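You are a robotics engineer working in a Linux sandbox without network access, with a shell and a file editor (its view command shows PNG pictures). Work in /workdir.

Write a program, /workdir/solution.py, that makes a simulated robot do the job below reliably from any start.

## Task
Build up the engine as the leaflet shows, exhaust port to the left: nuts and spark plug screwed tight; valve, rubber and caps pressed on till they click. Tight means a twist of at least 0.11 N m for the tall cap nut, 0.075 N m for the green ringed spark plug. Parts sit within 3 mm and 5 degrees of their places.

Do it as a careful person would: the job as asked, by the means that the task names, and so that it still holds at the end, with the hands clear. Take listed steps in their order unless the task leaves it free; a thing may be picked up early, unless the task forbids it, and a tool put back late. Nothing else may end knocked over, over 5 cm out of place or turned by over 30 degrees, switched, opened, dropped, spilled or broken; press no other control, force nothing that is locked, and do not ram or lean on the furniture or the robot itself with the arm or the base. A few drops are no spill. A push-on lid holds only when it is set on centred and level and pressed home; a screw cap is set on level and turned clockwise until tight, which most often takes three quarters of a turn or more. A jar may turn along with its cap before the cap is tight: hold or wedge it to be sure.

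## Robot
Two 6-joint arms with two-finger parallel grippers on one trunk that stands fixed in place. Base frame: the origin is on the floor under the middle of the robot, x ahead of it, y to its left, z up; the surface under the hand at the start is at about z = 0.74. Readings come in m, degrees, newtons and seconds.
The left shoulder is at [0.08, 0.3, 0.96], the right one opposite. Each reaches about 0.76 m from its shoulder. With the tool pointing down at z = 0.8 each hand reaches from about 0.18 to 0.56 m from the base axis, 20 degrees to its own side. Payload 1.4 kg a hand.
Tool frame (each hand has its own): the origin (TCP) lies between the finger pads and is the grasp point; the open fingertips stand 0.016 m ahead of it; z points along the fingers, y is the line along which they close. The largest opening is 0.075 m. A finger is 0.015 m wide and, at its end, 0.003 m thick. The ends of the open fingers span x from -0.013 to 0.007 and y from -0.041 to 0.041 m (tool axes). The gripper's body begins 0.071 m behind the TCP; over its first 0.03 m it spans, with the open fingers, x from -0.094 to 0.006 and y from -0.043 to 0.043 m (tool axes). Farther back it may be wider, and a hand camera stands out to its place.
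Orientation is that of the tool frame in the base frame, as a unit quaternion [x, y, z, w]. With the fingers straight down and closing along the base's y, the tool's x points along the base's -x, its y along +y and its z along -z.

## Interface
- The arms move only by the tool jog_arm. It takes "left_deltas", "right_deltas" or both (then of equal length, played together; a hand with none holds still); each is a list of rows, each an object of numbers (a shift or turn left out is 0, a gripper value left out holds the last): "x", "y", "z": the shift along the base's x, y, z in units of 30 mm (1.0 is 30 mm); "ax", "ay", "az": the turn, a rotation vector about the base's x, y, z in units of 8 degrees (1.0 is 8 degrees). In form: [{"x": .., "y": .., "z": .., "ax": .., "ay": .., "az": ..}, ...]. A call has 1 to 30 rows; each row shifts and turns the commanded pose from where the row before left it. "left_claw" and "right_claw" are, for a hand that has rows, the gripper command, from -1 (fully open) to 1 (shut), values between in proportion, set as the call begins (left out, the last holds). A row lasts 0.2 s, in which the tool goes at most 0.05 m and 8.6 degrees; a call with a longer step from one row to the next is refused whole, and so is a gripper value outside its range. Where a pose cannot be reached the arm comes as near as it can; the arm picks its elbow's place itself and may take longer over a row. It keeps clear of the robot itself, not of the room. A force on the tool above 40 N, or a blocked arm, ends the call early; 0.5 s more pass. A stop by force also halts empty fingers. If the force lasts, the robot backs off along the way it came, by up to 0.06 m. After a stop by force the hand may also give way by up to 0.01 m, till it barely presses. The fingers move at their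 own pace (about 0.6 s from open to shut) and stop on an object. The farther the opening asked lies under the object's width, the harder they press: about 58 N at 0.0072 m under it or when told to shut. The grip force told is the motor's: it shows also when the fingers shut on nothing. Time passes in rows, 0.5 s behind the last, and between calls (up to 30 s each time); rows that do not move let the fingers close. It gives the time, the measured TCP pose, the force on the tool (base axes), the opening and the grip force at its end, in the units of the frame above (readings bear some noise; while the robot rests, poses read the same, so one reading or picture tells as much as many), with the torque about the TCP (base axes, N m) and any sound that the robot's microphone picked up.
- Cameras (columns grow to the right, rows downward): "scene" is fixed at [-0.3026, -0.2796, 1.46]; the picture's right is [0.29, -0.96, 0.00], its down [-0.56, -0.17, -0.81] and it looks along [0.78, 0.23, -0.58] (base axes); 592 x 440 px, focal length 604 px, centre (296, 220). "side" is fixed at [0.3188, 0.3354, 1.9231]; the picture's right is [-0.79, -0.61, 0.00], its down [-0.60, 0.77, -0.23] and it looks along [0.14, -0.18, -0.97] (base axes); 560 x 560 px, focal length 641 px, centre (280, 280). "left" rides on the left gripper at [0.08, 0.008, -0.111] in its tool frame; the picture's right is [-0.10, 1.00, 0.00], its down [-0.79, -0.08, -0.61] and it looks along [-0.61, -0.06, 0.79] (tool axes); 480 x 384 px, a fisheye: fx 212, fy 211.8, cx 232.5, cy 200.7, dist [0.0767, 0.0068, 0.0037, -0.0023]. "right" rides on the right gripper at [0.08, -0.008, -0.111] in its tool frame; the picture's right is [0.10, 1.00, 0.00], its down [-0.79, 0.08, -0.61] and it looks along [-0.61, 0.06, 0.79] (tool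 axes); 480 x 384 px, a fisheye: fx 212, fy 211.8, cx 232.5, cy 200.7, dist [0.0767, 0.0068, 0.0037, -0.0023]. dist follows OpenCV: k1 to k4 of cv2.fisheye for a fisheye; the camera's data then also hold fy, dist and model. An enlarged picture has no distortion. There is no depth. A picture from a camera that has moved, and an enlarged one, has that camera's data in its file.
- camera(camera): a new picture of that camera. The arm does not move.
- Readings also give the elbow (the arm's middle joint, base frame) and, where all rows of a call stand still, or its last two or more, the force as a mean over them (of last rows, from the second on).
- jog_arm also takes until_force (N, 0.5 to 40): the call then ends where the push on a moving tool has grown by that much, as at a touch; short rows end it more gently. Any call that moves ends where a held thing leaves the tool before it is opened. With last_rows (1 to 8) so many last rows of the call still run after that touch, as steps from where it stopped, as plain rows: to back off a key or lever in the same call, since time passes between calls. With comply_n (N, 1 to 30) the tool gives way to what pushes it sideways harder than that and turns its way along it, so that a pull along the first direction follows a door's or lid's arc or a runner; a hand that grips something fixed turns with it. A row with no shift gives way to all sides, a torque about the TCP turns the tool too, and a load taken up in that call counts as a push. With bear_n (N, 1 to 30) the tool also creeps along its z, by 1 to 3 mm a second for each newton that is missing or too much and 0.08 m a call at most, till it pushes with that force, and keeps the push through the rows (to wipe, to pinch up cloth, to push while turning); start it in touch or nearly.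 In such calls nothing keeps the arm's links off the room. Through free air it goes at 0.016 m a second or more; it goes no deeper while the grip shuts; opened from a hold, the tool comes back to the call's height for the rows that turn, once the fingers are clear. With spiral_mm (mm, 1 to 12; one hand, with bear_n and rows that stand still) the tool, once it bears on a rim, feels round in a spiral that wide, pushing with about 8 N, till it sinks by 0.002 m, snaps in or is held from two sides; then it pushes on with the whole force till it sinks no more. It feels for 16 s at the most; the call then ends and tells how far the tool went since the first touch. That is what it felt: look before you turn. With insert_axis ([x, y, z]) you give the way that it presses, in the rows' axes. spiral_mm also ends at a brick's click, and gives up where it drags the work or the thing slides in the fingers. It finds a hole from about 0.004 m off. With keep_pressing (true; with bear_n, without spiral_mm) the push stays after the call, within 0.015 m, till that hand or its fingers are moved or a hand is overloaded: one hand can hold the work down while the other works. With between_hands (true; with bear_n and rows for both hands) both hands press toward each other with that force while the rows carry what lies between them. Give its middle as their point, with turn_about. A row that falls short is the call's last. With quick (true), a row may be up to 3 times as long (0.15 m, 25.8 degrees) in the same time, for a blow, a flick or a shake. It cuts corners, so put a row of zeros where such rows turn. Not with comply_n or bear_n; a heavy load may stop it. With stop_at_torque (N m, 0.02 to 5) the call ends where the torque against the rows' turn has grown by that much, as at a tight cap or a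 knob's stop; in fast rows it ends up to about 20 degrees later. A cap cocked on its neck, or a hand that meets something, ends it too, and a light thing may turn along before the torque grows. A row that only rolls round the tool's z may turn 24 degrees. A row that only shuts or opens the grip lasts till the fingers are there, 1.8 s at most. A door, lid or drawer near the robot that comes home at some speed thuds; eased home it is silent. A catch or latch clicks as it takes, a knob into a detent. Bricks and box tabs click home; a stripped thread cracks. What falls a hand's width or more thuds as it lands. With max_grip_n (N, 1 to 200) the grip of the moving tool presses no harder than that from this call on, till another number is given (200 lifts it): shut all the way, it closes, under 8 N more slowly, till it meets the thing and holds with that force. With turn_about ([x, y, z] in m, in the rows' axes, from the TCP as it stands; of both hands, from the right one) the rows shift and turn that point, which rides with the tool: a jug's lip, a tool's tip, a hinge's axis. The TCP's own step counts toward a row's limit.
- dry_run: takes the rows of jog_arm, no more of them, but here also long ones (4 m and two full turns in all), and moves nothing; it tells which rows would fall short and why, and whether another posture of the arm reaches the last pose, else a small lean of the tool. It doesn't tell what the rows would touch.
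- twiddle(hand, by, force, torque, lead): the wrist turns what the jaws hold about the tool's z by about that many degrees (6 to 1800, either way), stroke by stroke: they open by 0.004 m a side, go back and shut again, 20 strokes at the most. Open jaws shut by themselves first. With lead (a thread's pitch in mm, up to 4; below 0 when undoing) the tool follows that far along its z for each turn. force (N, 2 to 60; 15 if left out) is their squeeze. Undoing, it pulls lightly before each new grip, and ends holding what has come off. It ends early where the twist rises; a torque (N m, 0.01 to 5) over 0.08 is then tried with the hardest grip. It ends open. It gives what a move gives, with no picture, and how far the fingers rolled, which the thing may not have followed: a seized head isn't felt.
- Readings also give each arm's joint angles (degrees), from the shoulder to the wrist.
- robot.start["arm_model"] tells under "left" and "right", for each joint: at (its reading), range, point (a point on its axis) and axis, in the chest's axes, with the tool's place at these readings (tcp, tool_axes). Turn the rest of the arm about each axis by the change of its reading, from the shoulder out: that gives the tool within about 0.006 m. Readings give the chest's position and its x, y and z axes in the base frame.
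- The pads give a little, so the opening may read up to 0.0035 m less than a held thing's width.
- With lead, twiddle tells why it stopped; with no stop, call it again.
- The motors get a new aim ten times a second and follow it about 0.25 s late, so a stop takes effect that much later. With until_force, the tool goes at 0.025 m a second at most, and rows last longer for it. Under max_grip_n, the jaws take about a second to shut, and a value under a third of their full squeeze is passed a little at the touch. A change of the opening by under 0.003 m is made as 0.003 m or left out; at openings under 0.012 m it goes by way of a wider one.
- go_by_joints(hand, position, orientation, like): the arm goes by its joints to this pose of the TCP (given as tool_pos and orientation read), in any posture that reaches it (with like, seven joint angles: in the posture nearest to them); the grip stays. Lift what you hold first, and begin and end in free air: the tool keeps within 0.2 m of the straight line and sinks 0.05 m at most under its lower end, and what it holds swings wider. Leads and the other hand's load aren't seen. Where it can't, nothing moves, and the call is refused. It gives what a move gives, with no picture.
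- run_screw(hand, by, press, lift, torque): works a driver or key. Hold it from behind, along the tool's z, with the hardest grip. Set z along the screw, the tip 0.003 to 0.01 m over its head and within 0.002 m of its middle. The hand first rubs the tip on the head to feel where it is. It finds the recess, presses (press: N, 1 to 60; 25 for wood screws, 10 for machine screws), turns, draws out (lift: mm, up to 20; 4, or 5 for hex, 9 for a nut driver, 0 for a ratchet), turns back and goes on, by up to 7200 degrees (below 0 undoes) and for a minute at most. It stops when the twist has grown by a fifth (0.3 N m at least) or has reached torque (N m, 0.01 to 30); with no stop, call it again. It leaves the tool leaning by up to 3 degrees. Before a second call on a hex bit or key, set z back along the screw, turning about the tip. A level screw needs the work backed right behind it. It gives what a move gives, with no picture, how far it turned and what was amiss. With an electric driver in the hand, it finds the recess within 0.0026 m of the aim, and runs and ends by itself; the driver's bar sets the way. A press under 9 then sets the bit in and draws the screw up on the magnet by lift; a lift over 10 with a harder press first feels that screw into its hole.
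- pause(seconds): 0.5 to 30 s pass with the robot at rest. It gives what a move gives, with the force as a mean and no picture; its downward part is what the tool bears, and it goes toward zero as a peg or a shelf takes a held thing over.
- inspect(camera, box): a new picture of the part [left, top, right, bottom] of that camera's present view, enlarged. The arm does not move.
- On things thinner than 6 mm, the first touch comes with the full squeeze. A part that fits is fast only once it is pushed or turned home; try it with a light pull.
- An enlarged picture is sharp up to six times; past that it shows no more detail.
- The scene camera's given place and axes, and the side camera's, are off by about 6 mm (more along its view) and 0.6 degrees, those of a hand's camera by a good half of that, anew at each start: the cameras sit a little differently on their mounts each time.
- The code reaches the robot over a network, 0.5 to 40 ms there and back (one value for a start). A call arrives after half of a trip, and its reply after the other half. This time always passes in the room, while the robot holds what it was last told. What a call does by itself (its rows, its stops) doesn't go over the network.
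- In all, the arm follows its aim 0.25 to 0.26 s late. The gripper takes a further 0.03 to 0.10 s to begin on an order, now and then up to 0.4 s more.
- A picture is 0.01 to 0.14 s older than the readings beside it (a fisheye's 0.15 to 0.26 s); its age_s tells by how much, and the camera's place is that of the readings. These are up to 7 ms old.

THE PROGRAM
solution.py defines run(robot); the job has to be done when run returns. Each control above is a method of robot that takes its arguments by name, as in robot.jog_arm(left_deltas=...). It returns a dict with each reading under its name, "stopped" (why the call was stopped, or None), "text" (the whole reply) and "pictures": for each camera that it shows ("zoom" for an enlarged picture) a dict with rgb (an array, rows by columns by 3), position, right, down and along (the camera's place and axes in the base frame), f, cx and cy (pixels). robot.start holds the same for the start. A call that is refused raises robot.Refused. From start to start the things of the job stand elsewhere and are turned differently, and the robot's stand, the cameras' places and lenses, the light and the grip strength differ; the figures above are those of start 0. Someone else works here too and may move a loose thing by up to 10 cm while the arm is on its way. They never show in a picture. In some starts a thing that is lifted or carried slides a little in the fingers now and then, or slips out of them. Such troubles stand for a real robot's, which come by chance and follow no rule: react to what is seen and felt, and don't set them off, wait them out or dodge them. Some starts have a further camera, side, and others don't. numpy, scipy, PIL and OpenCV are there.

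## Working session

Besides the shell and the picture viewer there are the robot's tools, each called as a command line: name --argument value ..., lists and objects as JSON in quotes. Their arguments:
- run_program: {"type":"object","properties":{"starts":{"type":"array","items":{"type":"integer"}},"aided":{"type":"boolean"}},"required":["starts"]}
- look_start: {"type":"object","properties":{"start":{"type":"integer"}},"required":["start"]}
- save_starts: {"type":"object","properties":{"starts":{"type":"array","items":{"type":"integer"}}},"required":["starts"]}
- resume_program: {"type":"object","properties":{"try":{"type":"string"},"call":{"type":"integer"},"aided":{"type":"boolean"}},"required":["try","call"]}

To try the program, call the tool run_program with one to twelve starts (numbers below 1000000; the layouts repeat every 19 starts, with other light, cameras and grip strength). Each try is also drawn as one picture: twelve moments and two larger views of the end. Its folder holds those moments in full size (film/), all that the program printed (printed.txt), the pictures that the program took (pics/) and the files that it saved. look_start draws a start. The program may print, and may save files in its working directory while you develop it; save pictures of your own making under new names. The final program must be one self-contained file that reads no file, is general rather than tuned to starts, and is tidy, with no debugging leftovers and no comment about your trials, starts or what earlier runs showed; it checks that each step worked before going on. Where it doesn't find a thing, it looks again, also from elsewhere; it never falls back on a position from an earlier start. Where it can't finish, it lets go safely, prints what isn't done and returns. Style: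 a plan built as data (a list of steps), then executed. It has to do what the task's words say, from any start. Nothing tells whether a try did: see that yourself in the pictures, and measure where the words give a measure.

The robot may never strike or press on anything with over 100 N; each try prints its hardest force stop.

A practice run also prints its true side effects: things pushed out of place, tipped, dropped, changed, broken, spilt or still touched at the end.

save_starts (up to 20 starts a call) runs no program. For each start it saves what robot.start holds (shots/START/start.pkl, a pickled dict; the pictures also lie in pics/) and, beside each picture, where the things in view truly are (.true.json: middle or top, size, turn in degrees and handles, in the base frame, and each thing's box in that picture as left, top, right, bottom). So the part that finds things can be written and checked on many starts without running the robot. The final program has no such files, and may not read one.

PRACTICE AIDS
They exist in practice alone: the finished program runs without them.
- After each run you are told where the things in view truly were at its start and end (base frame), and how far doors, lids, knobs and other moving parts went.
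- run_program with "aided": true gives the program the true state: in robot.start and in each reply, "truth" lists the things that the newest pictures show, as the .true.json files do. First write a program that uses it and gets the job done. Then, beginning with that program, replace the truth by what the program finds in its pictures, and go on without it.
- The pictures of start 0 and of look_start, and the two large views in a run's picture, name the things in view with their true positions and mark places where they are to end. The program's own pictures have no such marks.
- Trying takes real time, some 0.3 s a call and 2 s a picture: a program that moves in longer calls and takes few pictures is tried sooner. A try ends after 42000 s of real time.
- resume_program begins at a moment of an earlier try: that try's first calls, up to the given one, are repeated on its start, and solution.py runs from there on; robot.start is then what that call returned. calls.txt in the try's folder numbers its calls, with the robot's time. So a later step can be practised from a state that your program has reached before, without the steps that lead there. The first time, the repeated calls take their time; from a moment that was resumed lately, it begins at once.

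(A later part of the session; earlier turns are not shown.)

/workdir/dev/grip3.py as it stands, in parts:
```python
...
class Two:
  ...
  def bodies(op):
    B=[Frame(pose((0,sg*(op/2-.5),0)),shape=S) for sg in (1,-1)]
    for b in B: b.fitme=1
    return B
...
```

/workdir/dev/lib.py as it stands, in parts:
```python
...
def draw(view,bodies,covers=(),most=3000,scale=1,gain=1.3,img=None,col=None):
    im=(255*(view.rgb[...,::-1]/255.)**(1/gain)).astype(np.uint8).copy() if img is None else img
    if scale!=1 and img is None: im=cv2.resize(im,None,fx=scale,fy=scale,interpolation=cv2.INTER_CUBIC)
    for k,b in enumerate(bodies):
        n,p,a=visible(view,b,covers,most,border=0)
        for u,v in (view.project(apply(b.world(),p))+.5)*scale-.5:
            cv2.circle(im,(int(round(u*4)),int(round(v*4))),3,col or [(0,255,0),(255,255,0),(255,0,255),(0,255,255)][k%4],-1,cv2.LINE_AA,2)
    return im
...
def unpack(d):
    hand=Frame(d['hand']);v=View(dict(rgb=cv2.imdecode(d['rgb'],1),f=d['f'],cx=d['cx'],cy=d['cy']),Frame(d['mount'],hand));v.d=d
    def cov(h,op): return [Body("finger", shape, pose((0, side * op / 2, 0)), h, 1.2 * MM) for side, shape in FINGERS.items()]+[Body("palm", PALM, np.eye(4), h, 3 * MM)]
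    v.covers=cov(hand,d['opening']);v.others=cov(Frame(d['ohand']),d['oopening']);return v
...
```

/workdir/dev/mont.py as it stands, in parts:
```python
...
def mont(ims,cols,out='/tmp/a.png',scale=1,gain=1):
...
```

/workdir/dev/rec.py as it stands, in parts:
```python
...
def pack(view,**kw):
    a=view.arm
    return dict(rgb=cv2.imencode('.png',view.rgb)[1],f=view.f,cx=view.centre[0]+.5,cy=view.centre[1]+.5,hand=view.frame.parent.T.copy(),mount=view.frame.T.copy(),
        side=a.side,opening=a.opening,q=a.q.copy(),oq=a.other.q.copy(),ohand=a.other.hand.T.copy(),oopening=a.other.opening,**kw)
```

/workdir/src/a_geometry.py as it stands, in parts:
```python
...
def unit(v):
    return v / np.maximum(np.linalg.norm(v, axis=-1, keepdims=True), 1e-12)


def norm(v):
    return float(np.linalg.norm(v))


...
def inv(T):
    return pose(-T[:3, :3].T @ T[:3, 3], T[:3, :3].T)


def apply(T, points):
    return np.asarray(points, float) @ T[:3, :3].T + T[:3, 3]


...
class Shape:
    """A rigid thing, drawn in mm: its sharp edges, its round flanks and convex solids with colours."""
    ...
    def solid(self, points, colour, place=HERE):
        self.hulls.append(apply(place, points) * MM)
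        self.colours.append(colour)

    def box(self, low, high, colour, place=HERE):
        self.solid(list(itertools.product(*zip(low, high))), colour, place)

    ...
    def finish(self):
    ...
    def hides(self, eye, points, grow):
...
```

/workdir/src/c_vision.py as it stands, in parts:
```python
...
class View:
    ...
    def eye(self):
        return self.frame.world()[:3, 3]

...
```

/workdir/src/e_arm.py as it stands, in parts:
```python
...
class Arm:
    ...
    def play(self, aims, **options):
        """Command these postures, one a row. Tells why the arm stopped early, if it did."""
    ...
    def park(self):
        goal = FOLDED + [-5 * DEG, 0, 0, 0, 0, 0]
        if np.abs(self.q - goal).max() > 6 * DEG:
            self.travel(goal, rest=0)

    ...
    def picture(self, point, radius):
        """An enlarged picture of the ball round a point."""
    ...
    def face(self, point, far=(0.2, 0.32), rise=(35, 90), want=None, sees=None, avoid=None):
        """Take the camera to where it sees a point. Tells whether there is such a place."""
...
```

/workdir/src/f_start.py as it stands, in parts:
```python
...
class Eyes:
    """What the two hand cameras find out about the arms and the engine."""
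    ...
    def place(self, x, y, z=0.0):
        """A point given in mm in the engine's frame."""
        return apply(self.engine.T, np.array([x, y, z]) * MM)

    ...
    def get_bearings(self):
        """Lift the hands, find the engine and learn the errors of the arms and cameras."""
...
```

```bash
cd /workdir; cat src/e_arm.py
```

```text
# ---------------------------------------------------------------- the room and the arms

class Body(Frame):
    """A thing with a shape and a pose."""

    def __init__(self, name, shape, T, parent=None, halo=-0.25 * MM):
        super().__init__(T, parent, shape)
        self.name, self.halo = name, halo

    def centre(self):
        return apply(self.world(), self.shape.middle)


def trunk_shape():
    s = Shape(10)
    s.box((-250, -380, 815), (135, 380, 895), "black")
    s.box((-160, -50, 895), (-30, 50, 1500), "black")
    return s.finish()


class Room:
    """Everything that stands on or by the bench."""

    def __init__(self):
        self.trunk = Body("trunk", trunk_shape(), np.eye(4))
        self.bodies = []
        self.engine = None
        self.walls = np.zeros((0, 4))

    def clearance(self, balls, skip=(), table=True):
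        """The least gap between the balls (rows of x, y, z and radius) and the things."""
        balls = balls.reshape(-1, 4)
        least = (balls[:, 2] - balls[:, 3]).min() - TABLE if table else 1.0
        for wall in self.walls:
            least = min(least, (balls[:, :3] @ wall[:3] + wall[3] - balls[:, 3]).min())
        low, high = (balls[:, :3] - balls[:, 3:]).min(0), (balls[:, :3] + balls[:, 3:]).max(0)
        for body in self.bodies:
            centre = body.centre()
            if body not in skip and norm(centre - np.clip(centre, low, high)) < body.shape.radius + 0.04:
                least = min(least, body.shape.gap(apply(inv(body.world()), balls[:, :3]), balls[:, 3]))
        return least


def carried(poses, balls):
    """Balls given in a frame, at each of its poses."""
    points = balls[:, :3] @ np.swapaxes(poses[..., :3, :3], -1, -2) + poses[..., None, :3, 3]
    return np.concatenate([points, np.broadcast_to(balls[:, 3:], points.shape[:-1] + (1,))], -1)


def hand_balls(opening):
    """Balls that cover the hand; those far from the fingertips are padded, since their place is less sure."""
    finger = FINGER_BALLS + [0, opening / 2, 0, 0]
    balls = np.vstack([finger, finger * [1, -1, 1, 1], PALM_BALLS])
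    balls[:, 3] += 0.03 * np.maximum(np.linalg.norm(balls[:, :3] * [1, 0, 1], axis=1) - 0.02, 0)
    return balls


def stance(yaw, pitch, roll=0.0):
    """Tool orientations that lean from straight down towards a heading, then roll about the fingers."""
    return turns(2, yaw) @ turns(1, -pitch) @ DOWN @ turns(2, roll)


def poses_of(positions, matrices):
    T = np.zeros(np.broadcast_shapes(np.shape(positions)[:-1], np.shape(matrices)[:-2]) + (4, 4))
    T[..., :3, :3], T[..., :3, 3], T[..., 3, 3] = matrices, positions, 1
    return T


FOLDED = np.radians([0, -52, 130, 58, 90, 0])
ROOM_TO_LIMITS = 4 * DEG
MOST_OPEN = 0.075
JOINT_COST = np.array([1.5, 1.0, 1.0, 0.6, 0.6, 0.4])
STIFFNESS = np.array([80.0, 80.0, 80.0, 10.0, 10.0, 10.0])


class Arm:
    """One arm with its hand and camera. Poses are the true ones, as far as they are known."""

    def __init__(self, robot, side, room):
        self.robot, self.side, self.room = robot, side, room
        self.linkage = Linkage(robot.start, side)
        self.lens = robot.start["pictures"][side]
        self.other = self.load = self.aim = None
        self.fix, self.fixed_at = np.eye(4), FOLDED
        self.adrift = False
        self.read(robot.start)
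        axes = rot(rotvec(np.c_[self.lens["right"], self.lens["down"], self.lens["along"]]))
        self.mount = inv(self.told) @ pose(self.lens["position"], axes)

    # ---- readings

    def read(self, reply):
        self.reply = reply
        self.told = pose(reply[self.side + "_tool_pos"], Rotation.from_quat(reply[self.side + "_orientation"]).as_matrix())
        self.q = self.linkage.solve(self.told)[0]
        self.opening = float(reply[self.side + "_opening"])
        if self.aim is None:
            self.aim = self.q
        self.hand = Frame(self.correction(self.q) @ self.modelled())
        self.fingers = [Body("finger", shape, pose((0, side * self.opening / 2, 0)), self.hand, 1.2 * MM)
                        for side, shape in FINGERS.items()]
        self.palm = Body("palm", PALM, np.eye(4), self.hand, 3 * MM)
        if self.load is not None:
            self.load.parent = self.hand

    def modelled(self):
        return self.linkage.true(self.q, self.aim - self.q)[2]

    def correction(self, q):
        """What the last sighting of the engine added to the model; it fades away from that posture."""
        share = math.exp(-(norm(q - self.fixed_at) / 0.6) ** 2)
        anchor = self.linkage.links(self.fixed_at)[2]
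        return blend(anchor, self.fix @ anchor, share) @ inv(anchor)

    def learn(self):
        """Keep what a fit has found of the hand's pose."""
        self.fix, self.fixed_at = self.hand.T @ inv(self.modelled()), self.q

    def postures(self, T):
        """The readings that give these poses of the hand, and the room left to the joints' limits."""
        middle = self.linkage.readings(T.reshape(-1, 4, 4)[-1])[0]
        return self.linkage.readings(inv(self.correction(middle)) @ T)

    def friction(self, q):
        """How far the command must be ahead of each joint to keep it moving."""
        load = np.abs(self.linkage.weight(q))
        return (np.array([0.35, 0.35, 0.6, 1.0, 0.95, 0.74]) + load * [0, 0.12, 0.08, 0.25, 0, 0]) * DEG

    # ---- keeping clear

    def limb_balls(self, q):
        points, axes, _ = self.linkage.true(q)
        back = unit(points[..., 2, :] - points[..., 3, :])
        knee = points[..., 2, :] + 0.055 * np.cross(axes[..., 2, :], back)
        spans = [(points[..., 1, :], points[..., 2, :], 5, 0.05), (knee, points[..., 3, :], 6, 0.045),
                 (points[..., 4, :], points[..., 4, :] - 0.06 * axes[..., 4, :], 3, 0.04)]
        return np.stack([np.concatenate([a + (b - a) * share, np.full(a.shape[:-1] + (1,), radius)], -1)
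                         for a, b, count, radius in spans for share in np.linspace(0, 1, count)], -2)

    def outline(self, q):
        """A few coarse balls for the whole arm."""
        hand = np.array([(-0.04, 0, -0.15, 0.04), (-0.07, 0, -0.07, 0.06), (-0.02, 0, -0.07, 0.06),
                         (-0.01, 0, -0.015, 0.045), (0.04, 0, -0.122, 0.025), (0.088, 0, -0.122, 0.025)])
        if self.load is not None:
            hand = np.vstack([hand, np.r_[apply(self.load.T, self.load.shape.middle), self.load.shape.radius]])
        return np.concatenate([self.limb_balls(q), carried(self.linkage.true(q)[2], hand)], -2)

    def apart(self, q, other_q):
        a, b = self.outline(q).reshape(-1, 1, 4), self.other.outline(other_q).reshape(1, -1, 4)
        return float((np.linalg.norm(a[..., :3] - b[..., :3], axis=2) - a[..., 3] - b[..., 3]).min())

    def clearance(self, q, opening=None, skip=(), table=True):
        """The least gap between the empty arm, in any of these postures, and the room or the trunk."""
        hand = carried(self.linkage.true(q)[2], hand_balls(self.opening if opening is None else opening))
        limbs = self.limb_balls(q)
        outer = np.concatenate([hand[..., ::3, :], hand[..., -8:, :], limbs[..., 6:, :]], -2).reshape(-1, 4)
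        least = min(self.room.trunk.shape.gap(outer[:, :3], outer[:, 3]) - 0.012,
                    self.room.clearance(limbs[..., 3:, :], skip) - 0.01)
        return least if least < 0 else min(least, self.room.clearance(hand, skip, table))

    def free(self, path):
        """The least gap on a way through open space, the load and the other arm included."""
        skip = [self.load]
        least = min(self.apart(path, self.other.q) - 0.005, self.clearance(path, skip=skip))
        if self.load is not None and least > 0:
            load = carried(self.linkage.true(path)[2] @ self.load.T, self.load.shape.skin)
            outer = load.reshape(-1, 4)
            least = min(least, self.room.clearance(load, skip), self.room.trunk.shape.gap(outer[:, :3], outer[:, 3]))
        return least

    def divided(self, corners, shift, turn_by):
        """Postures along straight lines in joint space, close enough for the tool to move in such steps."""
        path = [corners[0][None]]
        for a, b in zip(corners, corners[1:]):
            T = self.linkage.links(np.linspace(a, b, 9))[2]
            steps = np.array([gap(P, Q) for P, Q in zip(T, T[1:])])
            count = 8 * max(np.linalg.norm(steps[:, :3], axis=1).max() / shift,
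                            np.linalg.norm(steps[:, 3:], axis=1).max() / turn_by)
            path.append(np.linspace(a, b, int(count) + 2)[1:])
        return np.vstack(path)

    def detours(self, start, goal):
        yield []
        for lift in (8, 16, 28):
            up = np.array([0, -lift, 0, lift / 2, 0, 0]) * DEG
            yield [(start + goal) / 2 + up]
            yield [start + up]
            yield [goal + up]
            yield [start + up, goal + up]
        yield [np.r_[q[0], FOLDED[1:]] for q in (start, goal)]
        chance = np.random.default_rng(0)
        for spread in np.linspace(0.1, 0.5, 60):
            up = np.array([0, -spread, 0, 0, 0, 0])
            yield [q + up + chance.normal(0, spread / 2, 6) for q in (start, goal)]

    def route(self, goal):
        """Corners in joint space of a free way to a posture."""
        ends = [min(self.free(q[None]), 0.02) - 0.003 for q in (self.q, goal)]
        limits = self.linkage.limits + [ROOM_TO_LIMITS, -ROOM_TO_LIMITS]
        for detour in self.detours(self.q, goal):
            corners = [self.q] + [np.clip(q, np.maximum(limits[:, 0], [-2, -2, 0.5, -2, 0, -3]), limits[:, 1])
                                  for q in detour] + [goal]
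            path = self.divided(corners, 0.02, 8 * DEG)
            if (self.free(path[:3]) > min(ends) and self.free(path[-3:]) > min(ends)
                    and (len(path) < 7 or self.free(path[3:-3]) > max(min(ends), 0.012))):
                return corners
        raise Trouble(f"the {self.side} arm finds no free way")

    # ---- moving

    def play(self, aims, **options):
        """Command these postures, one a row. Tells why the arm stopped early, if it did."""
        rows, last = [], self.linkage.links(self.aim)[2]
        for q, T in zip(aims, self.linkage.links(np.asarray(aims))[2]):
            step = gap(last, T)
            count = int(max(norm(step[:3]) / 0.049, norm(step[3:]) / (8.5 * DEG))) + 1
            values = np.r_[step[:3] / 0.03, step[3:] / (8 * DEG)] / count
            for k in range(count):
                rows.append((dict(zip(("x", "y", "z", "ax", "ay", "az"), values.tolist())),
                             pose(last[:3, 3] + step[:3] * (k + 1) / count,
                                  rot(step[3:] * (k + 1) / count) @ last[:3, :3])))
            last = T
        for first in range(0, len(rows), 30):
            part = rows[first:first + 30]
            reply = self.robot.jog_arm(**{self.side + "_deltas": [row for row, _ in part]}, **options)
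            trouble = reply["stopped"] or ("out of reach" if "out of reach" in reply["text"] else None)
            self.aim = None if trouble else self.linkage.solve(part[-1][1])[0]
            self.read(reply)
            if trouble:
                self.adrift = True
                return trouble
        return None

    def follow(self, path, rest=2, push=0.0):
        """Go along postures, with the command ahead of each joint by its friction and by a push."""
        path = np.vstack([self.q, path])
        leads, lead = [], np.clip((self.aim - self.q) / self.friction(self.q), -1, 1)
        for k in range(1, len(path)):
            ahead = path[min(k + 2, len(path) - 1)] - path[k - 1]
            moving = np.minimum(np.abs(ahead) / (0.12 * DEG), 1) ** 2
            lead = moving * np.sign(ahead) + (1 - moving) * lead * 0.5
            leads.append(lead)
        aims = path[1:] + np.array(leads) * self.friction(path[1:]) + push
        return self.play(np.vstack([aims] + [aims[-1]] * rest))

    def travel(self, goal, rest=2):
        """Go through open space to a posture."""
        if self.adrift:
            self.anchor()
        speed = 0.04 if self.load is None else 0.032
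        trouble = self.follow(self.divided(self.route(goal), speed, 8 * DEG)[1:], rest)
        if trouble or np.abs(self.q - goal).max() > 6 * DEG:
            raise Trouble(f"the {self.side} arm did not get through: {trouble}")

    def anchor(self):
        """Set the command anew, since it is not known exactly after a stop."""
        try:
            reply = self.robot.go_by_joints(hand=self.side, position=self.told[:3, 3].tolist(),
                                            orientation=Rotation.from_matrix(self.told[:3, :3]).as_quat().tolist(),
                                            like=list(self.reply[self.side + "_joint angles"]))
        except self.robot.Refused:
            return
        self.aim, self.adrift = self.q, False
        self.read(reply)

    def park(self):
        goal = FOLDED + [-5 * DEG, 0, 0, 0, 0, 0]
        if np.abs(self.q - goal).max() > 6 * DEG:
            self.travel(goal, rest=0)

    def glide(self, goal, step=0.012, rest=2):
        """Go straight to a pose."""
        way = gap(self.hand.T, goal)
        count = int(max(norm(way[:3]) / step, norm(way[3:]) / (500 * step * DEG))) + 1
        path, room = self.postures(np.array([blend(self.hand.T, goal, (k + 1) / count) for k in range(count)]))
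        if room.min() < -3 * DEG:
            raise Trouble(f"the {self.side} arm cannot reach")
        return self.follow(path, rest)

    def jaws(self, opening, force=200, rows=1):
        """Open or shut the fingers; they press with this force at the most."""
        claw = float(np.clip(1 - 2 * opening / MOST_OPEN, -1, 1))
        return self.play([self.aim] * rows, **{self.side + "_claw": claw}, max_grip_n=force)

    # ---- seeing

    def box_round(self, centre, half):
        """The box of the fisheye picture whose enlargement covers a square, given as slopes off the axis."""
        lens = self.lens
        matrix = np.array([[lens["f"], 0, lens["cx"]], [0, lens.get("fy", lens["f"]), lens["cy"]], [0, 0, 1.0]])
        dist, size = np.array(lens["dist"], float), lens["rgb"].shape[1::-1]
        corners = np.array([[-1, -1], [1, -1], [1, 1], [-1, 1.0]])
        pixels = cv2.fisheye.distortPoints((centre + half * corners)[None], matrix, dist)[0]
        box = np.array([max(pixels[0, 0], pixels[3, 0]), max(pixels[0, 1], pixels[1, 1]),
                        min(pixels[1, 0], pixels[2, 0]), min(pixels[2, 1], pixels[3, 1])])
        box[:2] = np.clip(box[:2], 0, np.array(size) - 20.0)
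        box[2:] = np.clip(box[2:], box[:2] + 20, size)
        return box.tolist()

    def picture(self, point, radius):
        """An enlarged picture of the ball round a point."""
        local = apply(inv(self.hand.T @ self.mount), point)
        depth = max(local[2], 0.03)
        half = min(max(radius * norm(local) / depth ** 2, 0.17), 1.1)
        reply = self.robot.inspect(camera=self.side, box=self.box_round(np.clip(local[:2] / depth, -1.3, 1.3), half))
        view = View(reply["pictures"]["zoom"], Frame(self.mount, self.hand))
        view.arm, view.covers = self, self.fingers + [self.palm]
        return view

    def cover(self):
        """The arm as another camera sees it."""
        return self.fingers + [self.palm, Body("camera", CAMERA, np.eye(4), self.hand, 2 * MM)]

    def viewpoints(self, point, far, rise, want=None):
        """Postures from which the camera sees a point past the fingers, the most convenient first."""
        outward = heading(point - self.linkage.foot)
        yaw, pitch, roll, distance = (a.ravel() for a in np.meshgrid(
            outward + np.arange(-180, 180, 15) * DEG, np.arange(90 - rise[1], 91 - rise[0], 8) * DEG,
            np.array([-70, -35, 0, 35, 70]) * DEG, np.linspace(*far, 4)))
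        R = stance(yaw, pitch, roll)
        eyes = point - R[:, :, 2] * distance[:, None]
        R = R @ turns(1, np.array(11 * DEG))
        q, room = self.linkage.readings(poses_of(eyes - R @ self.mount[:3, 3], R))
        cost = np.linalg.norm((q - self.q) * JOINT_COST, axis=1) + 8 * (distance - far[0])
        if want is not None:
            cost += want(eyes)
        order = [k for k in np.argsort(cost) if room[k] > 2 * ROOM_TO_LIMITS]
        return q[order], eyes[order]

    def face(self, point, far=(0.2, 0.32), rise=(35, 90), want=None, sees=None, avoid=None):
        """Take the camera to where it sees a point. Tells whether there is such a place."""
        ways = 0
        for q, eye in itertools.islice(zip(*self.viewpoints(point, far, rise, want)), 400):
            if avoid is not None and self.apart(q, avoid) < 0.02:
                continue
            if (sees is None or sees(eye)) and self.free(q[None]) > 0.025:
                try:
                    self.travel(q, rest=3)
                    return True
                except Trouble:
                    ways += 1
                    if ways > 2:
                        break
        return False
```

```bash
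cd /workdir; cat src/f_start.py; cat dev/build.py dev/lib.py dev/rec.py dev/exp5.py dev/mock.py dev/mont.py
```

```text
# ---------------------------------------------------------------- getting one's bearings

def tint(rgb):
    """Redness, yellowness and brightness, all as logarithms."""
    r, g, b = np.moveaxis(np.log(np.asarray(rgb, np.float32) + 8), -1, 0)
    return np.stack([r - g, g - b, (r + g + b) / 3], -1)


def lock(view, engine, frame, covers=(), turn_by=8, reach=24):
    """Find a badly known frame, which carries the engine or the camera, by the engine's edges. Gives the match."""
    start, results = frame.T.copy(), []
    ray = unit(engine.centre() - view.eye())
    motions = [about(view.eye(), rot(ray * a * DEG)) for a in range(-turn_by, turn_by + 1, 2)]
    for _, motion in guesses(view, engine, covers, motions, reach, 5, keep=2):
        frame.T = start.copy()
        move_frame(frame, motion if frame is engine else inv(motion))
        fit([(view, engine)], [frame], covers, reach=20)
        match, count = fit([(view, engine)], [frame], covers)[0]
        results.append((match * min(count / 150, 1), frame.T.copy(), frame.spread))
    match, frame.T, frame.spread = max(results, key=lambda result: result[0])
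    return match


def spot_engine(view):
    """The engine, found by its red plate, and how well it matches."""
    cell = 4 * MM
    grid = np.stack(np.broadcast_arrays(np.arange(0.15, 0.95, cell)[None], np.arange(-0.7, 0.7, cell)[:, None], TABLE), -1)
    colour = tint(cv2.remap(view.soft, view.project(grid).astype(np.float32), None, cv2.INTER_LINEAR))
    red = ((colour[..., 0] > 0.5) & (colour[..., 1] < 0.5 * colour[..., 0])).astype(np.uint8)
    red = cv2.morphologyEx(red, cv2.MORPH_OPEN, np.ones((2, 2), np.uint8))
    blobs = cv2.connectedComponents(cv2.dilate(red, np.ones((9, 9), np.uint8)))[1] * red
    sizes = np.bincount(blobs.ravel(), minlength=2)
    best, shape = (None, 0.0), engine_shape()
    for number in 1 + np.argsort(-sizes[1:])[:3]:
        if sizes[number] < 100:
            break
        points = grid[blobs == number]
        middle = (points.min(0) + points.max(0)) / 2
        tries = []
        for yaw in np.arange(-200, 21, 5) * DEG:
            body = Body("engine", shape, pose(middle - 0.055 * compass(yaw), rot(Z * yaw)))
            tries.append(guesses(view, body, [], [np.eye(4)], 16, 4)[0] + (body,))
        for _, motion, body in sorted(tries, key=lambda item: -item[0])[:3]:
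            body.T[:3, 3] = view.on_level(view.project(apply(motion, body.T[:3, 3])), TABLE)
            start = body.doubt((0.05, 0.05, 0.02), (0.05, 0.05, 0.2)).T.copy()
            fit([(view, body)], [body], reach=16)
            match, count = fit([(view, body)], [body])[0]
            if match * min(count / 150, 1) > best[1] and norm(body.T[:3, 3] - start[:3, 3]) < 0.08:
                best = body, match * min(count / 150, 1)
        if best[1] > 0.6:
            break
    return best


def find_mount(arm):
    """Find how the camera sits on the hand from the look of the fingers."""
    camera, pairs = Frame(arm.mount).doubt(3 * MM, 0.3 * DEG), []
    for opening in (0.07, 0.03):
        arm.jaws(opening, rows=3)
        view = arm.picture(apply(arm.hand.T, [0, 0, -0.015]), 0.075)
        view.frame, camera.parent = camera, None
        for finger in arm.fingers:
            pairs.append((view, Body("finger", finger.shape, finger.T)))
        view.covers = [Body("palm", PALM, np.eye(4), halo=3 * MM)]
    fit(pairs, [camera], reach=20)
    if min(match for match, _ in fit(pairs, [camera])) < 0.4:
        return False
    arm.mount = camera.T
    return True


BENCH = (-0.57, -0.255), (0.55, 0.44)


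def unknown_shape():
    """The space that is kept out of till the things on the bench have been seen."""
    s = Shape(50)
    s.box((-600, -260, 0), (600, 450, 190), "grey")
    s.solid([(x, y, z) for x in (-560, 130) for y, z in ((100, 0), (250, 380), (450, 380), (450, 0))], "grey")
    return s.finish()


class Eyes:
    """What the two hand cameras find out about the arms and the engine."""

    def __init__(self, robot):
        self.robot, self.room = robot, Room()
        self.arms = [Arm(robot, side, self.room) for side in ("left", "right")]
        self.arms[0].other, self.arms[1].other = self.arms[::-1]
        self.engine, self.sightings = None, []

    def place(self, x, y, z=0.0):
        """A point given in mm in the engine's frame."""
        return apply(self.engine.T, np.array([x, y, z]) * MM)

    def set_engine(self, engine):
        """Stand the engine level on the bench; the bench's walls go with it."""
        engine.T = pose((*engine.T[:2, 3], TABLE), rot(Z * heading(engine.T[:3, 0])))
        self.engine = self.room.engine = engine
        right, back = engine.T[:3, 0], engine.T[:3, 1]
        self.room.walls = np.array([np.r_[right, -right @ apply(engine.T, (*BENCH[0], 0))],
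                                    np.r_[-back, back @ apply(engine.T, (*BENCH[1], 0))]])

    def wide_views(self):
        for arm in self.arms:
            yield arm.picture(np.array([0.48, 0.3 * arm.linkage.foot[1], TABLE]), 0.24)
        for name, picture in self.robot.start["pictures"].items():
            if name not in ("left", "right"):
                twice = {key: 2 * picture[key] for key in ("f", "cx", "cy")}
                twice["rgb"] = cv2.resize(picture["rgb"], None, fx=2, fy=2, interpolation=cv2.INTER_CUBIC)
                axes = rot(rotvec(np.c_[picture["right"], picture["down"], picture["along"]]))
                yield View(twice, Frame(pose(picture["position"], axes)))
        for swivel in (25, 0, 50, -20):
            for arm in self.arms:
                yaw = -math.copysign(swivel * DEG, arm.linkage.foot[1])
                spot = arm.linkage.foot * [1, 1, 0] + 0.28 * compass(yaw) + 1.06 * Z
                arm.travel(arm.postures(pose(spot, stance(yaw, 20 * DEG)))[0], rest=3)
                yield arm.picture(spot * [1, 1, 0] + 0.15 * compass(yaw) + TABLE * Z, 0.24)
                arm.park()

    def find_engine(self):
        best = None, 0.0
        for count, view in enumerate(self.wide_views()):
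            best = max(best, spot_engine(view), key=lambda found: found[1])
            if best[1] > 0.8 or (best[1] > 0.7 and count > 2):
                return best[0]
        if best[1] < 0.5:
            raise Trouble("the engine is not to be seen")
        return best[0]

    def covers(self, arm):
        """What may hide things from an arm's camera."""
        return [body for body in self.room.bodies if body.name != "unknown"] + arm.other.cover()

    def sight(self, arm, rough=False):
        """Take a picture of the engine and learn from it where the hand is. Tells whether that worked."""
        view = arm.picture(self.place(45, 0, 80), 0.15)
        arm.hand.doubt(0.03 if rough else 0.004, 0.08 if rough else 0.02)
        match = lock(view, self.engine, arm.hand, self.covers(arm), *((8, 24) if rough else (0, 8)))
        if match < 0.7:
            arm.read(arm.reply)
            return False
        self.sightings.append((arm.linkage, arm.q, arm.aim - arm.q, inv(self.engine.T) @ arm.hand.T, arm.hand.spread / 8))
        return True

    def study(self, arm, views=7):
        """Look at the engine from postures that tell most about the arm's errors."""
        target, done = self.place(45, 0, 70), 0
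        for _ in range(2 * views):
            postures = arm.viewpoints(target, (0.27, 0.36), (35, 90))[0]
            postures = postures[thinned(len(postures), 150)]
            doubts = []
            for q in postures:
                influence = arm.linkage.influence(q, np.zeros(6))[1] * np.array([1, 1, 1, 0.15, 0.15, 0.15])[:, None]
                doubts.append(math.log(np.trace(influence @ arm.linkage.spread @ influence.T))
                              - (0.35 if done else 3) * norm((q - arm.q) * JOINT_COST))
            for q in postures[np.argsort(doubts)[::-1]]:
                if norm(q - arm.q) > 0.3 and arm.free(q[None]) > 0.025 and (done > 1 or arm.linkage.true(q)[2][2, 3] > 1.01):
                    arm.travel(q, rest=3)
                    break
            if self.sight(arm, rough=done < 3):
                done += 1
                calibrate(self.sightings, self.engine, True)
                self.set_engine(self.engine)
                arm.read(arm.reply)
            if done == views:
                return
        if done < 4:
            raise Trouble(f"the {arm.side} camera does not make out the engine")

    def get_bearings(self):
        """Lift the hands, find the engine and learn the errors of the arms and cameras."""
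        for arm in self.arms:
            arm.glide(pose(arm.hand.T[:3, 3] + [-0.01, 0, 0.13], stance(0.0, 8 * DEG)), step=0.03)
            if not find_mount(arm):
                arm.glide(shifted(arm.hand.T, [-0.04, 0, 0.02]), step=0.03)
                find_mount(arm)
            arm.jaws(0.06)
        self.set_engine(self.find_engine())
        self.room.bodies = [self.engine, Body("unknown", unknown_shape(), np.eye(4), self.engine)]
        for arm in self.arms:
            arm.other.park()
            self.study(arm)


import sys,glob
parts=sorted(glob.glob('/workdir/src/[a-z]_*.py'))
s=''.join(open(f).read() for f in parts)
for f in sys.argv[1:]: s+='\n'+open(f).read()
compile(s,'solution.py','exec')
open('/workdir/solution.py','w').write(s)
import glob,pickle,sys,os,time,json
for _f in sorted(glob.glob('/workdir/src/[a-z]_*.py')): exec(compile(open(_f).read(),_f,'exec'))
from mont import mont
np.set_printoptions(precision=2,suppress=True,linewidth=170)
def campose(P): return pose(P['position'],cv2.Rodrigues(cv2.Rodrigues(np.c_[P['right'],P['down'],P['along']])[0])[0])
def draw(view,bodies,covers=(),most=3000,scale=1,gain=1.3,img=None,col=None):
    im=(255*(view.rgb[...,::-1]/255.)**(1/gain)).astype(np.uint8).copy() if img is None else img
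    if scale!=1 and img is None: im=cv2.resize(im,None,fx=scale,fy=scale,interpolation=cv2.INTER_CUBIC)
    for k,b in enumerate(bodies):
        n,p,a=visible(view,b,covers,most,border=0)
        for u,v in (view.project(apply(b.world(),p))+.5)*scale-.5:
            cv2.circle(im,(int(round(u*4)),int(round(v*4))),3,col or [(0,255,0),(255,255,0),(255,0,255),(0,255,255)][k%4],-1,cv2.LINE_AA,2)
    return im
class Frozen:
    """keeps sample counts fixed while shape parameters vary"""
    def __init__(s,builder): s.b=builder;s.counts=None
    def __call__(s,p,fresh=False):
        old=Shape.count
        if fresh or s.counts is None:
            s.counts=[]
            def c(self,l,least=1): n=old(self,l,least);s.counts.append(n);return n
        else:
            it=iter(s.counts)
            def c(self,l,least=1): return next(it)
        Shape.count=c
        try: return s.b(p)
        finally: Shape.count=old
def shape_fit(builder,p,names,items,rounds=((10,3),(6,1.5),(4,1),(4,.8)),most=1200,prior=5.,refit=True):
    """items: (pairs, free, covers); bodies that use the shape have .fitme=True"""
    F=Frozen(builder);p=dict(p)
    for reach,sig in rounds:
        S=F(p,True);alt=[F({**p,k:p[k]+.002}) for k in names];m=len(names)
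        H=np.eye(m)/prior**2;g=np.zeros(m);rms=[]
        for pairs,free,covers in items:
            for v,b in pairs:
                if getattr(b,'fitme',0): b.shape=S
            if refit: fit(pairs,free,covers,reach=reach)
            n=6*len(free);A=np.zeros((n+m,n+m));r=np.zeros(n+m)
            for v,b in pairs:
                t=Trace(v,b,covers,reach,most)
                if not len(t.points): continue
                e,bel=t.match(sig);w=bel/(bel+.25)/max(sig,1)**2
                J=np.c_[t.jacobian(free),np.zeros((len(e),m))]
                if getattr(b,'fitme',0):
                    T=b.world();eye=apply(inv(T),v.eye());sl=t.pull()[1]@T[:3,:3]
                    for k,a in enumerate(alt): J[:,n+k]=np.sum((a.outline(eye)[0][t.numbers]-t.points)*sl,1)/.002
                A+=J.T@(J*w[:,None]);r+=J.T@(w*e);rms.append(np.sqrt((w*e*e).sum()/(w.sum()+1e-9)))
            for k,f in enumerate(free):
                o=slice(6*k,6*k+6);A[o,o]+=f.info;r[o]-=f.info@between(f.prior,f.T)
            K=np.linalg.solve(A[:n,:n],np.c_[A[:n,n:],r[:n]]) if n else np.zeros((0,m+1))
            H+=A[n:,n:]-A[n:,:n]@K[:,:-1];g+=r[n:]-A[n:,:n]@K[:,-1]
        d=np.linalg.solve(H,g)
        for k,x in zip(names,d): p[k]+=x
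    S=F(p,True)
    for pairs,free,covers in items:
        for v,b in pairs:
            if getattr(b,'fitme',0): b.shape=S
    print('rms %.2f'%np.mean(rms),', '.join('%s=%.2f'%(k,p[k]) for k in names))
    return p
def undist(P,f=260,n=(560,480)):
    u,v=np.meshgrid(np.arange(n[0])+.5,np.arange(n[1])+.5);c=np.array([n[0]/2,n[1]*.62])
    K=np.array([[P['f'],0,P['cx']-.5],[0,P['fy'],P['cy']-.5],[0,0,1]])
    m=cv2.fisheye.distortPoints(np.dstack([(u-c[0])/f,(v-c[1])/f]).reshape(1,-1,2),K,P['dist']).reshape(n[1],n[0],2).astype(np.float32)
    return dict(P,rgb=cv2.remap(P['rgb'],m,None,cv2.INTER_CUBIC),f=f,cx=c[0],cy=c[1])
def unpack(d):
    hand=Frame(d['hand']);v=View(dict(rgb=cv2.imdecode(d['rgb'],1),f=d['f'],cx=d['cx'],cy=d['cy']),Frame(d['mount'],hand));v.d=d
    def cov(h,op): return [Body("finger", shape, pose((0, side * op / 2, 0)), h, 1.2 * MM) for side, shape in FINGERS.items()]+[Body("palm", PALM, np.eye(4), h, 3 * MM)]
    v.covers=cov(hand,d['opening']);v.others=cov(Frame(d['ohand']),d['oopening']);return v
def ortho(views,E,cell=.8,z=0.004,xr=(-570,520),yr=(-270,320)):
    xs=np.arange(*xr,cell);ys=np.arange(yr[1],yr[0],-cell)
    G=apply(E,np.stack(np.broadcast_arrays(xs[None,:]*MM,ys[:,None]*MM,z),-1));out=np.zeros(G.shape,np.uint8);best=np.zeros(G.shape[:2])
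    for v in views:
        px=v.project(G);way=v.eye()-G;sc=v.inside(px)*way[...,2]/np.sum(way*way,-1)
        m=sc>best;im=cv2.remap(v.rgb[...,::-1].copy(),px.astype(np.float32),None,cv2.INTER_LINEAR);out[m]=im[m];best[m]=sc[m]
    return (255*(out/255.)**(1/1.3)).astype(np.uint8)
import pickle,time,traceback
def pack(view,**kw):
    a=view.arm
    return dict(rgb=cv2.imencode('.png',view.rgb)[1],f=view.f,cx=view.centre[0]+.5,cy=view.centre[1]+.5,hand=view.frame.parent.T.copy(),mount=view.frame.T.copy(),
        side=a.side,opening=a.opening,q=a.q.copy(),oq=a.other.q.copy(),ohand=a.other.hand.T.copy(),oopening=a.other.opening,**kw)
def run(robot):
    e=Eyes(robot);out=dict(start={k:v for k,v in robot.start.items() if k!='pictures'},views=[])
    try:
        e.get_bearings();print('bearings',e.arms[0].reply['t'],e.arms[1].reply['t'],len(e.sightings),time.process_time())
        cells=apply(e.engine.T,level(np.array(list(itertools.product(np.arange(-.52,.51,.025),np.arange(-.25,.3,.025)))),.01))
        loc=apply(inv(e.engine.T),cells)
        cells=cells[(cells[:,0]>.16)&(e.engine.shape.distance(loc)>.012)&~((loc[:,0]<.0)&(loc[:,1]>.2))]
        wanted=np.full(len(cells),2.);tries=np.zeros(len(cells))
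        near=np.linalg.norm(cells[:,None]-cells,axis=2)
        for rnd in range(12):
            w=wanted*(tries<2)*(wanted>0)
            if w.sum()<3: break
            k=np.argmax(((near<.2)@w)*(w>0));target=cells[k];tries[near[k]<.06]+=1
            arm=min(e.arms,key=lambda a:norm(a.linkage.foot-target));arm.other.park()
            if not arm.face(target,far=(.33,.45),rise=(45,90),sees=lambda eye:not e.engine.shape.hides(apply(inv(e.engine.T),eye),apply(inv(e.engine.T),target[None]),.005)[0]): print('no view',target);continue
            probe=View(dict(rgb=np.zeros((480,600,3),np.uint8),f=220,cx=300,cy=230),Frame(arm.mount,arm.hand))
            way=probe.eye()-cells;far=np.linalg.norm(way,axis=1)
            covers=e.covers(arm)+arm.fingers+[arm.palm]
            ok=probe.inside(probe.project(cells))&(far<.55)&(way[:,2]/far>.6)&unhidden(probe,cells,covers)&(wanted>0)
            for t in range(8):
                gain=(near<.1)@(ok*1.)
                j=np.argmax(gain*ok)
                if not ok.any() or (gain[j]<8 and t): break
                v=arm.picture(cells[ok&(near[j]<.1)].mean(0),.11);got=ok&v.inside(v.project(cells),25)
                wanted[got]-=1;ok&=~got;ok[j]=False;out['views'].append(pack(v,stop=rnd))
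        print('survey',rnd,len(out['views']),(wanted==2).sum(),(wanted==1).sum(),arm.reply['t'],time.process_time())
    except Exception: traceback.print_exc()
    out.update(engine=e.engine.T,errors=[a.linkage.errors for a in e.arms],mounts=[a.mount for a in e.arms],sightings=[(s[0] is e.arms[1].linkage,)+s[1:] for s in e.sightings])
    pickle.dump(out,open('data.pkl','wb'))
from lib import *
class Fake:
    class Refused(Exception): pass
    def __init__(s,n): s.start=pickle.load(open(f'/workdir/shots/{n}/start.pkl','rb'))
def put(arm,q,opening=None):
    T=arm.linkage.links(q)[2];r=dict(arm.reply);r[arm.side+'_tool_pos']=T[:3,3];r[arm.side+'_orientation']=Rotation.from_matrix(T[:3,:3]).as_quat()
    if opening is not None: r[arm.side+'_opening']=opening
    arm.aim=None;arm.read(r)
import sys,cv2,numpy as np
def mont(ims,cols,out='/tmp/a.png',scale=1,gain=1):
    ims=[cv2.imread(i) if isinstance(i,str) else i for i in ims]
    h=max(i.shape[0] for i in ims);w=max(i.shape[1] for i in ims)
    W=np.zeros((h*((len(ims)+cols-1)//cols),w*cols,3),np.uint8)
    for k,i in enumerate(ims):
        if i.ndim==2: i=cv2.cvtColor(i,cv2.COLOR_GRAY2BGR)
        W[k//cols*h:k//cols*h+i.shape[0],k%cols*w:k%cols*w+i.shape[1]]=i
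    if gain!=1: W=(255*(W/255.)**(1/gain)).astype(np.uint8)
    if scale!=1: W=cv2.resize(W,None,fx=scale,fy=scale,interpolation=cv2.INTER_AREA if scale<1 else cv2.INTER_CUBIC)
    cv2.imwrite(out,W)
if __name__=='__main__':
    mont(sys.argv[3:],int(sys.argv[1]),scale=float(sys.argv[2]),gain=1.3)
```

```bash
cd /workdir; ls runs | tail -30; ls dev; ls shots/0 shots/0/pics; cat shots/9/pics/000_side.true.json | head -60; cat dev/t8.py
```

```text
002_start0
003_start0
005_start0
005_start11
005_start13
005_start14
005_start16
005_start2
005_start37
005_start4
006_start27
006_start9
007_start2
008_start27
008_start28
008_start9
009_start0
010_start1
010_start9
011_start9
012_start9
013_start0
013_start9
014_start0
014_start9
an3.py
an3b.py
an3c.py
an4.py
build.py
cal27.pkl
cal28.pkl
cal9.pkl
calib1.py
calib2.py
calib3.py
calib4.py
calib5.py
calib6.py
eng_side.pkl
engdef.py
engp2.pkl
exp1.py
exp2.py
exp3.py
exp4.py
exp5.py
exp_base.py
grip1.py
grip2.py
grip3.py
kin0.py
lib.py
mock.py
mont.py
rec.py
t1.py
t2.py
t3.py
t4.py
t5.py
t6.py
t7.py
t8.py
tri.py
shots/0:
pics
start.pkl

shots/0/pics:
000_left.json
000_left.png
000_left.true.json
000_right.json
000_right.png
000_right.true.json
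000_scene.json
000_scene.png
000_scene.true.json
000_side.json
000_side.png
000_side.true.json
{"time_s": 0.0, "things": [{"name": "base gasket", "centre": [0.32, 0.125, 0.755], "size": [0.086, 0.086, 0.002], "yaw": -105.0, "tilt": 0, "foot_top_z": [0.754, 0.755], "box": [171, 324, 225, 376]}, {"name": "copper head gasket", "centre": [0.351, 0.241, 0.755], "size": [0.08, 0.08, 0.002], "yaw": -105.0, "tilt": 0, "foot_top_z": [0.754, 0.755], "box": [102, 321, 153, 369]}, {"name": "finned barrel", "centre": [0.511, 0.103, 0.777], "size": [0.115, 0.094, 0.074], "yaw": 93.0, "tilt": 0, "foot_top_z": [0.74, 0.814], "box": [151, 204, 225, 276]}, {"name": "cylinder head", "centre": [0.511, 0.3, 0.756], "size": [0.094, 0.094, 0.032], "yaw": -16.0, "tilt": 0, "foot_top_z": [0.74, 0.772], "box": [62, 239, 115, 295]}, {"name": "hollow dowel", "centre": [0.662, 0.052, 0.748], "size": [0.01, 0.01, 0.016], "yaw": -68.0, "tilt": 0, "foot_top_z": [0.74, 0.756], "box": [204, 165, 210, 174]}, {"name": "hollow dowel", "centre": [0.408, -0.37, 0.748], "size": [0.01, 0.01, 0.016], "yaw": -119.0, "tilt": 0, "foot_top_z": [0.74, 0.756], "box": [455, 245, 463, 254]}, {"name": "thick washer", "centre": [0.308, -0.025, 0.756], "size": [0.016, 0.016, 0.002], "yaw": -90.0, "tilt": 0, "foot_top_z": [0.755, 0.757], "box": [281, 333, 290, 343]}, {"name": "thick washer", "centre": [0.308, -0.075, 0.756], "size": [0.016, 0.016, 0.002], "yaw": -90.0, "tilt": 0, "foot_top_z": [0.755, 0.757], "box": [309, 328, 318, 337]}, {"name": "thick washer", "centre": [0.308, -0.125, 0.756], "size": [0.016, 0.016, 0.002], "yaw": -90.0, "tilt": 0, "foot_top_z": [0.755, 0.757], "box": [337, 322, 347, 331]}, {"name": "thick washer", "centre": [0.308, -0.175, 0.756], "size": [0.016, 0.016, 0.002], "yaw": -90.0, "tilt": 0,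 "foot_top_z": [0.755, 0.757], "box": [365, 316, 375, 326]}, {"name": "tall cap nut", "centre": [0.392, -0.057, 0.752], "size": [0.015, 0.013, 0.026], "yaw": 65.0, "tilt": 115, "foot_top_z": [0.739, 0.764], "box": [287, 283, 299, 298]}, {"name": "tall cap nut", "centre": [0.405, -0.104, 0.747], "size": [0.015, 0.013, 0.026], "yaw": -170.0, "tilt": 90, "foot_top_z": [0.74, 0.753], "box": [309, 273, 325, 285]}, {"name": "tall cap nut", "centre": [0.35, -0.125, 0.761], "size": [0.015, 0.013, 0.026], "yaw": -90.0, "tilt": 0, "foot_top_z": [0.748, 0.774], "box": [332, 297, 341, 309]}, {"name": "tall cap nut", "centre": [0.293, -0.274, 0.747], "size": [0.015, 0.013, 0.026], "yaw": -171.0, "tilt": 90, "foot_top_z": [0.74, 0.753], "box": [418, 313, 435, 326]}, {"name": "green ringed spark plug", "centre": [0.586, -0.253, 0.75], "size": [0.021, 0.024, 0.069], "yaw": -114.0, "tilt": 90, "foot_top_z": [0.74, 0.761], "box": [354, 167, 391, 181]}, {"name": "plug cap", "centre": [0.474, -0.322, 0.75], "size": [0.021, 0.021, 0.046], "yaw": -133.0, "tilt": 90, "foot_top_z": [0.74, 0.761], "box": [411, 215, 437, 231]}]}from lib import *
ims=[]
for r in sys.argv[1:]:
    D=pickle.load(open(f'../runs/{r}/data.pkl','rb'));V=[unpack(d) for d in D['views']]
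    print(D['engine'][:3,3],[round(v.f) for v in V])
    im=ortho(V,D['engine'],1.)
    for x in range(-500,520,100): cv2.line(im,(x+570,0),(x+570,999),(0,255,255) if x else (0,0,255),1)
    for y in range(-200,320,100): cv2.line(im,(0,320-y),(1999,320-y),(0,255,255) if y else (0,0,255),1)
    ims.append(im)
mont(ims,2,scale=.85)
```

View /workdir/start0/pics/000_side.png

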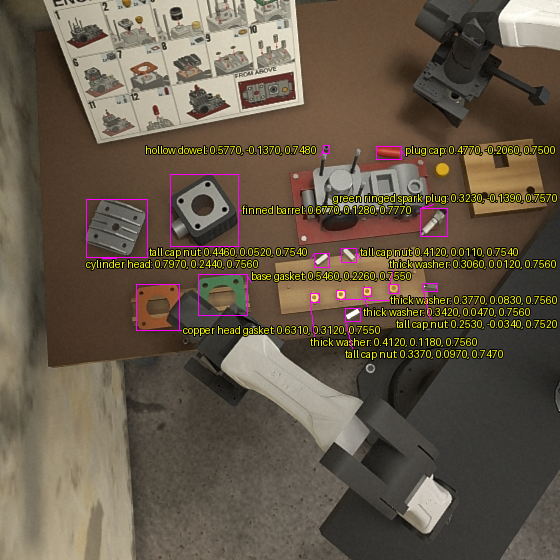

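```bash
cd /workdir/dev; cat > exp6.py <<'EOF'
def run(robot):
    e=Eyes(robot);out=dict(start={k:v for k,v in robot.start.items() if k!='pictures'},views=[])
    try:
        e.get_bearings();print('bearings',e.arms[0].reply['t'],e.arms[1].reply['t'],len(e.sightings),time.process_time())
        s=Shape(50);s.box((-600,-260,0),(600,450,55),'grey');s.box((-270,-40,0),(-130,90,80),'grey')
        s.solid([(x, y, z) for x in (-560, 130) for y, z in ((130, 0), (250, 380), (450, 380), (450, 0))], "grey")
        e.room.bodies[1].shape=s.finish()
        E=inv(e.engine.T)
        def P(x,y,z): return tuple(apply(E,[x,y,z])*1000)
        T=[('oil',(225,-82,10),.035),('rubber',(335,-142,15),.04),('valve',(168,195,22),.05),('plug',P(.586,-.253,.75),.05),('cap',P(.474,-.322,.75),.04),
           ('dowel',P(.408,-.37,.748),.03),('nut',P(.293,-.274,.747),.03),('peg',P(.33,-.125,.755),.05),('block',(340,30,15),.12),
           ('board',P(.33,-.04,.75),.07),('green',P(.32,.125,.755),.075),('copper',P(.351,.241,.755),.075),('barrel',P(.511,.103,.777),.085),('head',P(.511,.3,.756),.075)]
        for name,p,r in T:
            target=e.place(*p);arm=min(e.arms,key=lambda a:norm(a.linkage.foot-target));arm.other.park();seen=[]
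            for k,rise in enumerate([(70,90),(30,50),(15,35),(15,35),(15,45)]):
                def want(eyes):
                    d=unit(eyes-target)
                    return sum(5*np.exp(-(np.linalg.norm(d-s_,axis=1)/.9)**2) for s_ in seen)+0*d[:,0]
                def sees(eye):
                    return not e.engine.shape.hides(apply(E,eye),apply(E,target[None]),.015)[0]
                try: ok=arm.face(target,far=(.17+r*.4,.3),rise=rise,want=want,sees=sees)
                except Trouble as t: print(name,t);ok=False
                if not ok: print('no view',name,k);continue
                arm.play([arm.aim]*2)
                v=arm.picture(target,r);seen.append(unit(v.eye()-target))
                out['views'].append(pack(v,name=name,target=target))
                out['views'].append(pack(arm.picture(target,r*2.6+.03),name=name+'_wide',target=target))
    except Exception: traceback.print_exc()
    out.update(engine=e.engine.T,errors=[a.linkage.errors for a in e.arms],mounts=[a.mount for a in e.arms])
    pickle.dump(out,open('data.pkl','wb'))
EOF
python3 build.py rec.py exp6.py
```

```text
(no output)
```

run_program --starts '[9]'

```text
start 9: the program ran to its end; ended at 424 s after 329 calls; force stops 0; side effects: none; picture: runs/015_start9/film.png
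truly, at the start (base frame, m): base gasket middle [0.32, 0.125, 0.755], turned -105.0 degrees; copper head gasket middle [0.351, 0.241, 0.755], turned -105.0 degrees; finned barrel middle [0.511, 0.103, 0.777], turned 93.0 degrees; cylinder head middle [0.511, 0.3, 0.756], turned -16.0 degrees; hollow dowel middle [0.662, 0.052, 0.748], turned -68.0 degrees; hollow dowel middle [0.408, -0.37, 0.748], turned -119.0 degrees; thick washer middle [0.308, -0.025, 0.756], turned -90.0 degrees; thick washer middle [0.308, -0.075, 0.756], turned -90.0 degrees; thick washer middle [0.308, -0.125, 0.756], turned -90.0 degrees; thick washer middle [0.308, -0.175, 0.756], turned -90.0 degrees; tall cap nut middle [0.392, -0.057, 0.752], turned 65.0 degrees; tall cap nut middle [0.405, -0.104, 0.747], turned -170.0 degrees; tall cap nut middle [0.35, -0.125, 0.761], turned -90.0 degrees; tall cap nut middle [0.293, -0.274, 0.747], turned -171.0 degrees; green ringed spark plug middle [0.586, -0.253, 0.75], turned -114.0 degrees; plug cap middle [0.474, -0.322, 0.75], turned -133.0 degrees
truly, at the end (base frame, m): base gasket middle [0.32, 0.125, 0.755], turned -105.0 degrees; copper head gasket middle [0.351, 0.241, 0.755], turned -105.0 degrees; finned barrel middle [0.511, 0.103, 0.777], turned 93.0 degrees; cylinder head middle [0.585, 0.24, 0.756], turned -15.0 degrees; hollow dowel middle [0.662, 0.052, 0.748], turned -68.0 degrees; hollow dowel middle [0.408, -0.37, 0.748], turned -119.0 degrees; thick washer middle [0.308, -0.025, 0.756], turned -90.0 degrees; thick washer middle [0.308, -0.075, 0.756], turned -90.0 degrees; thick washer middle [0.308, -0.125, 0.756], turned -90.0 degrees; thick washer middle [0.308, -0.175, 0.756], turned -90.0 degrees; tall cap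 nut middle [0.392, -0.057, 0.752], turned 65.0 degrees; tall cap nut middle [0.405, -0.104, 0.747], turned -170.0 degrees; tall cap nut middle [0.35, -0.125, 0.761], turned -90.0 degrees; tall cap nut middle [0.293, -0.274, 0.747], turned -171.0 degrees; green ringed spark plug middle [0.586, -0.253, 0.75], turned -114.0 degrees; plug cap middle [0.474, -0.322, 0.75], turned -133.0 degrees
bearings 34.0 51.1 14 2.883726444
```

```bash
cd /workdir/dev; export OMP_NUM_THREADS=1 OPENBLAS_NUM_THREADS=1; cat > t9.py <<'EOF'
from lib import *
D=pickle.load(open(f'../runs/{sys.argv[1]}/data.pkl','rb'))
ims=[]
for k,d in enumerate(D['views']):
    if d['name'] in sys.argv[2:]:
        v=unpack(d);im=draw(v,[]);cv2.putText(im,f"{k} {d['name']} f{v.f:.0f} d{norm(v.eye()-d['target'])*1000:.0f}",(5,15),0,.5,(0,255,255),1);ims.append(im)
mont(ims,5,scale=.8)
EOF
python3 t9.py 015_start9 oil rubber valve
```

```text
(no output)
```

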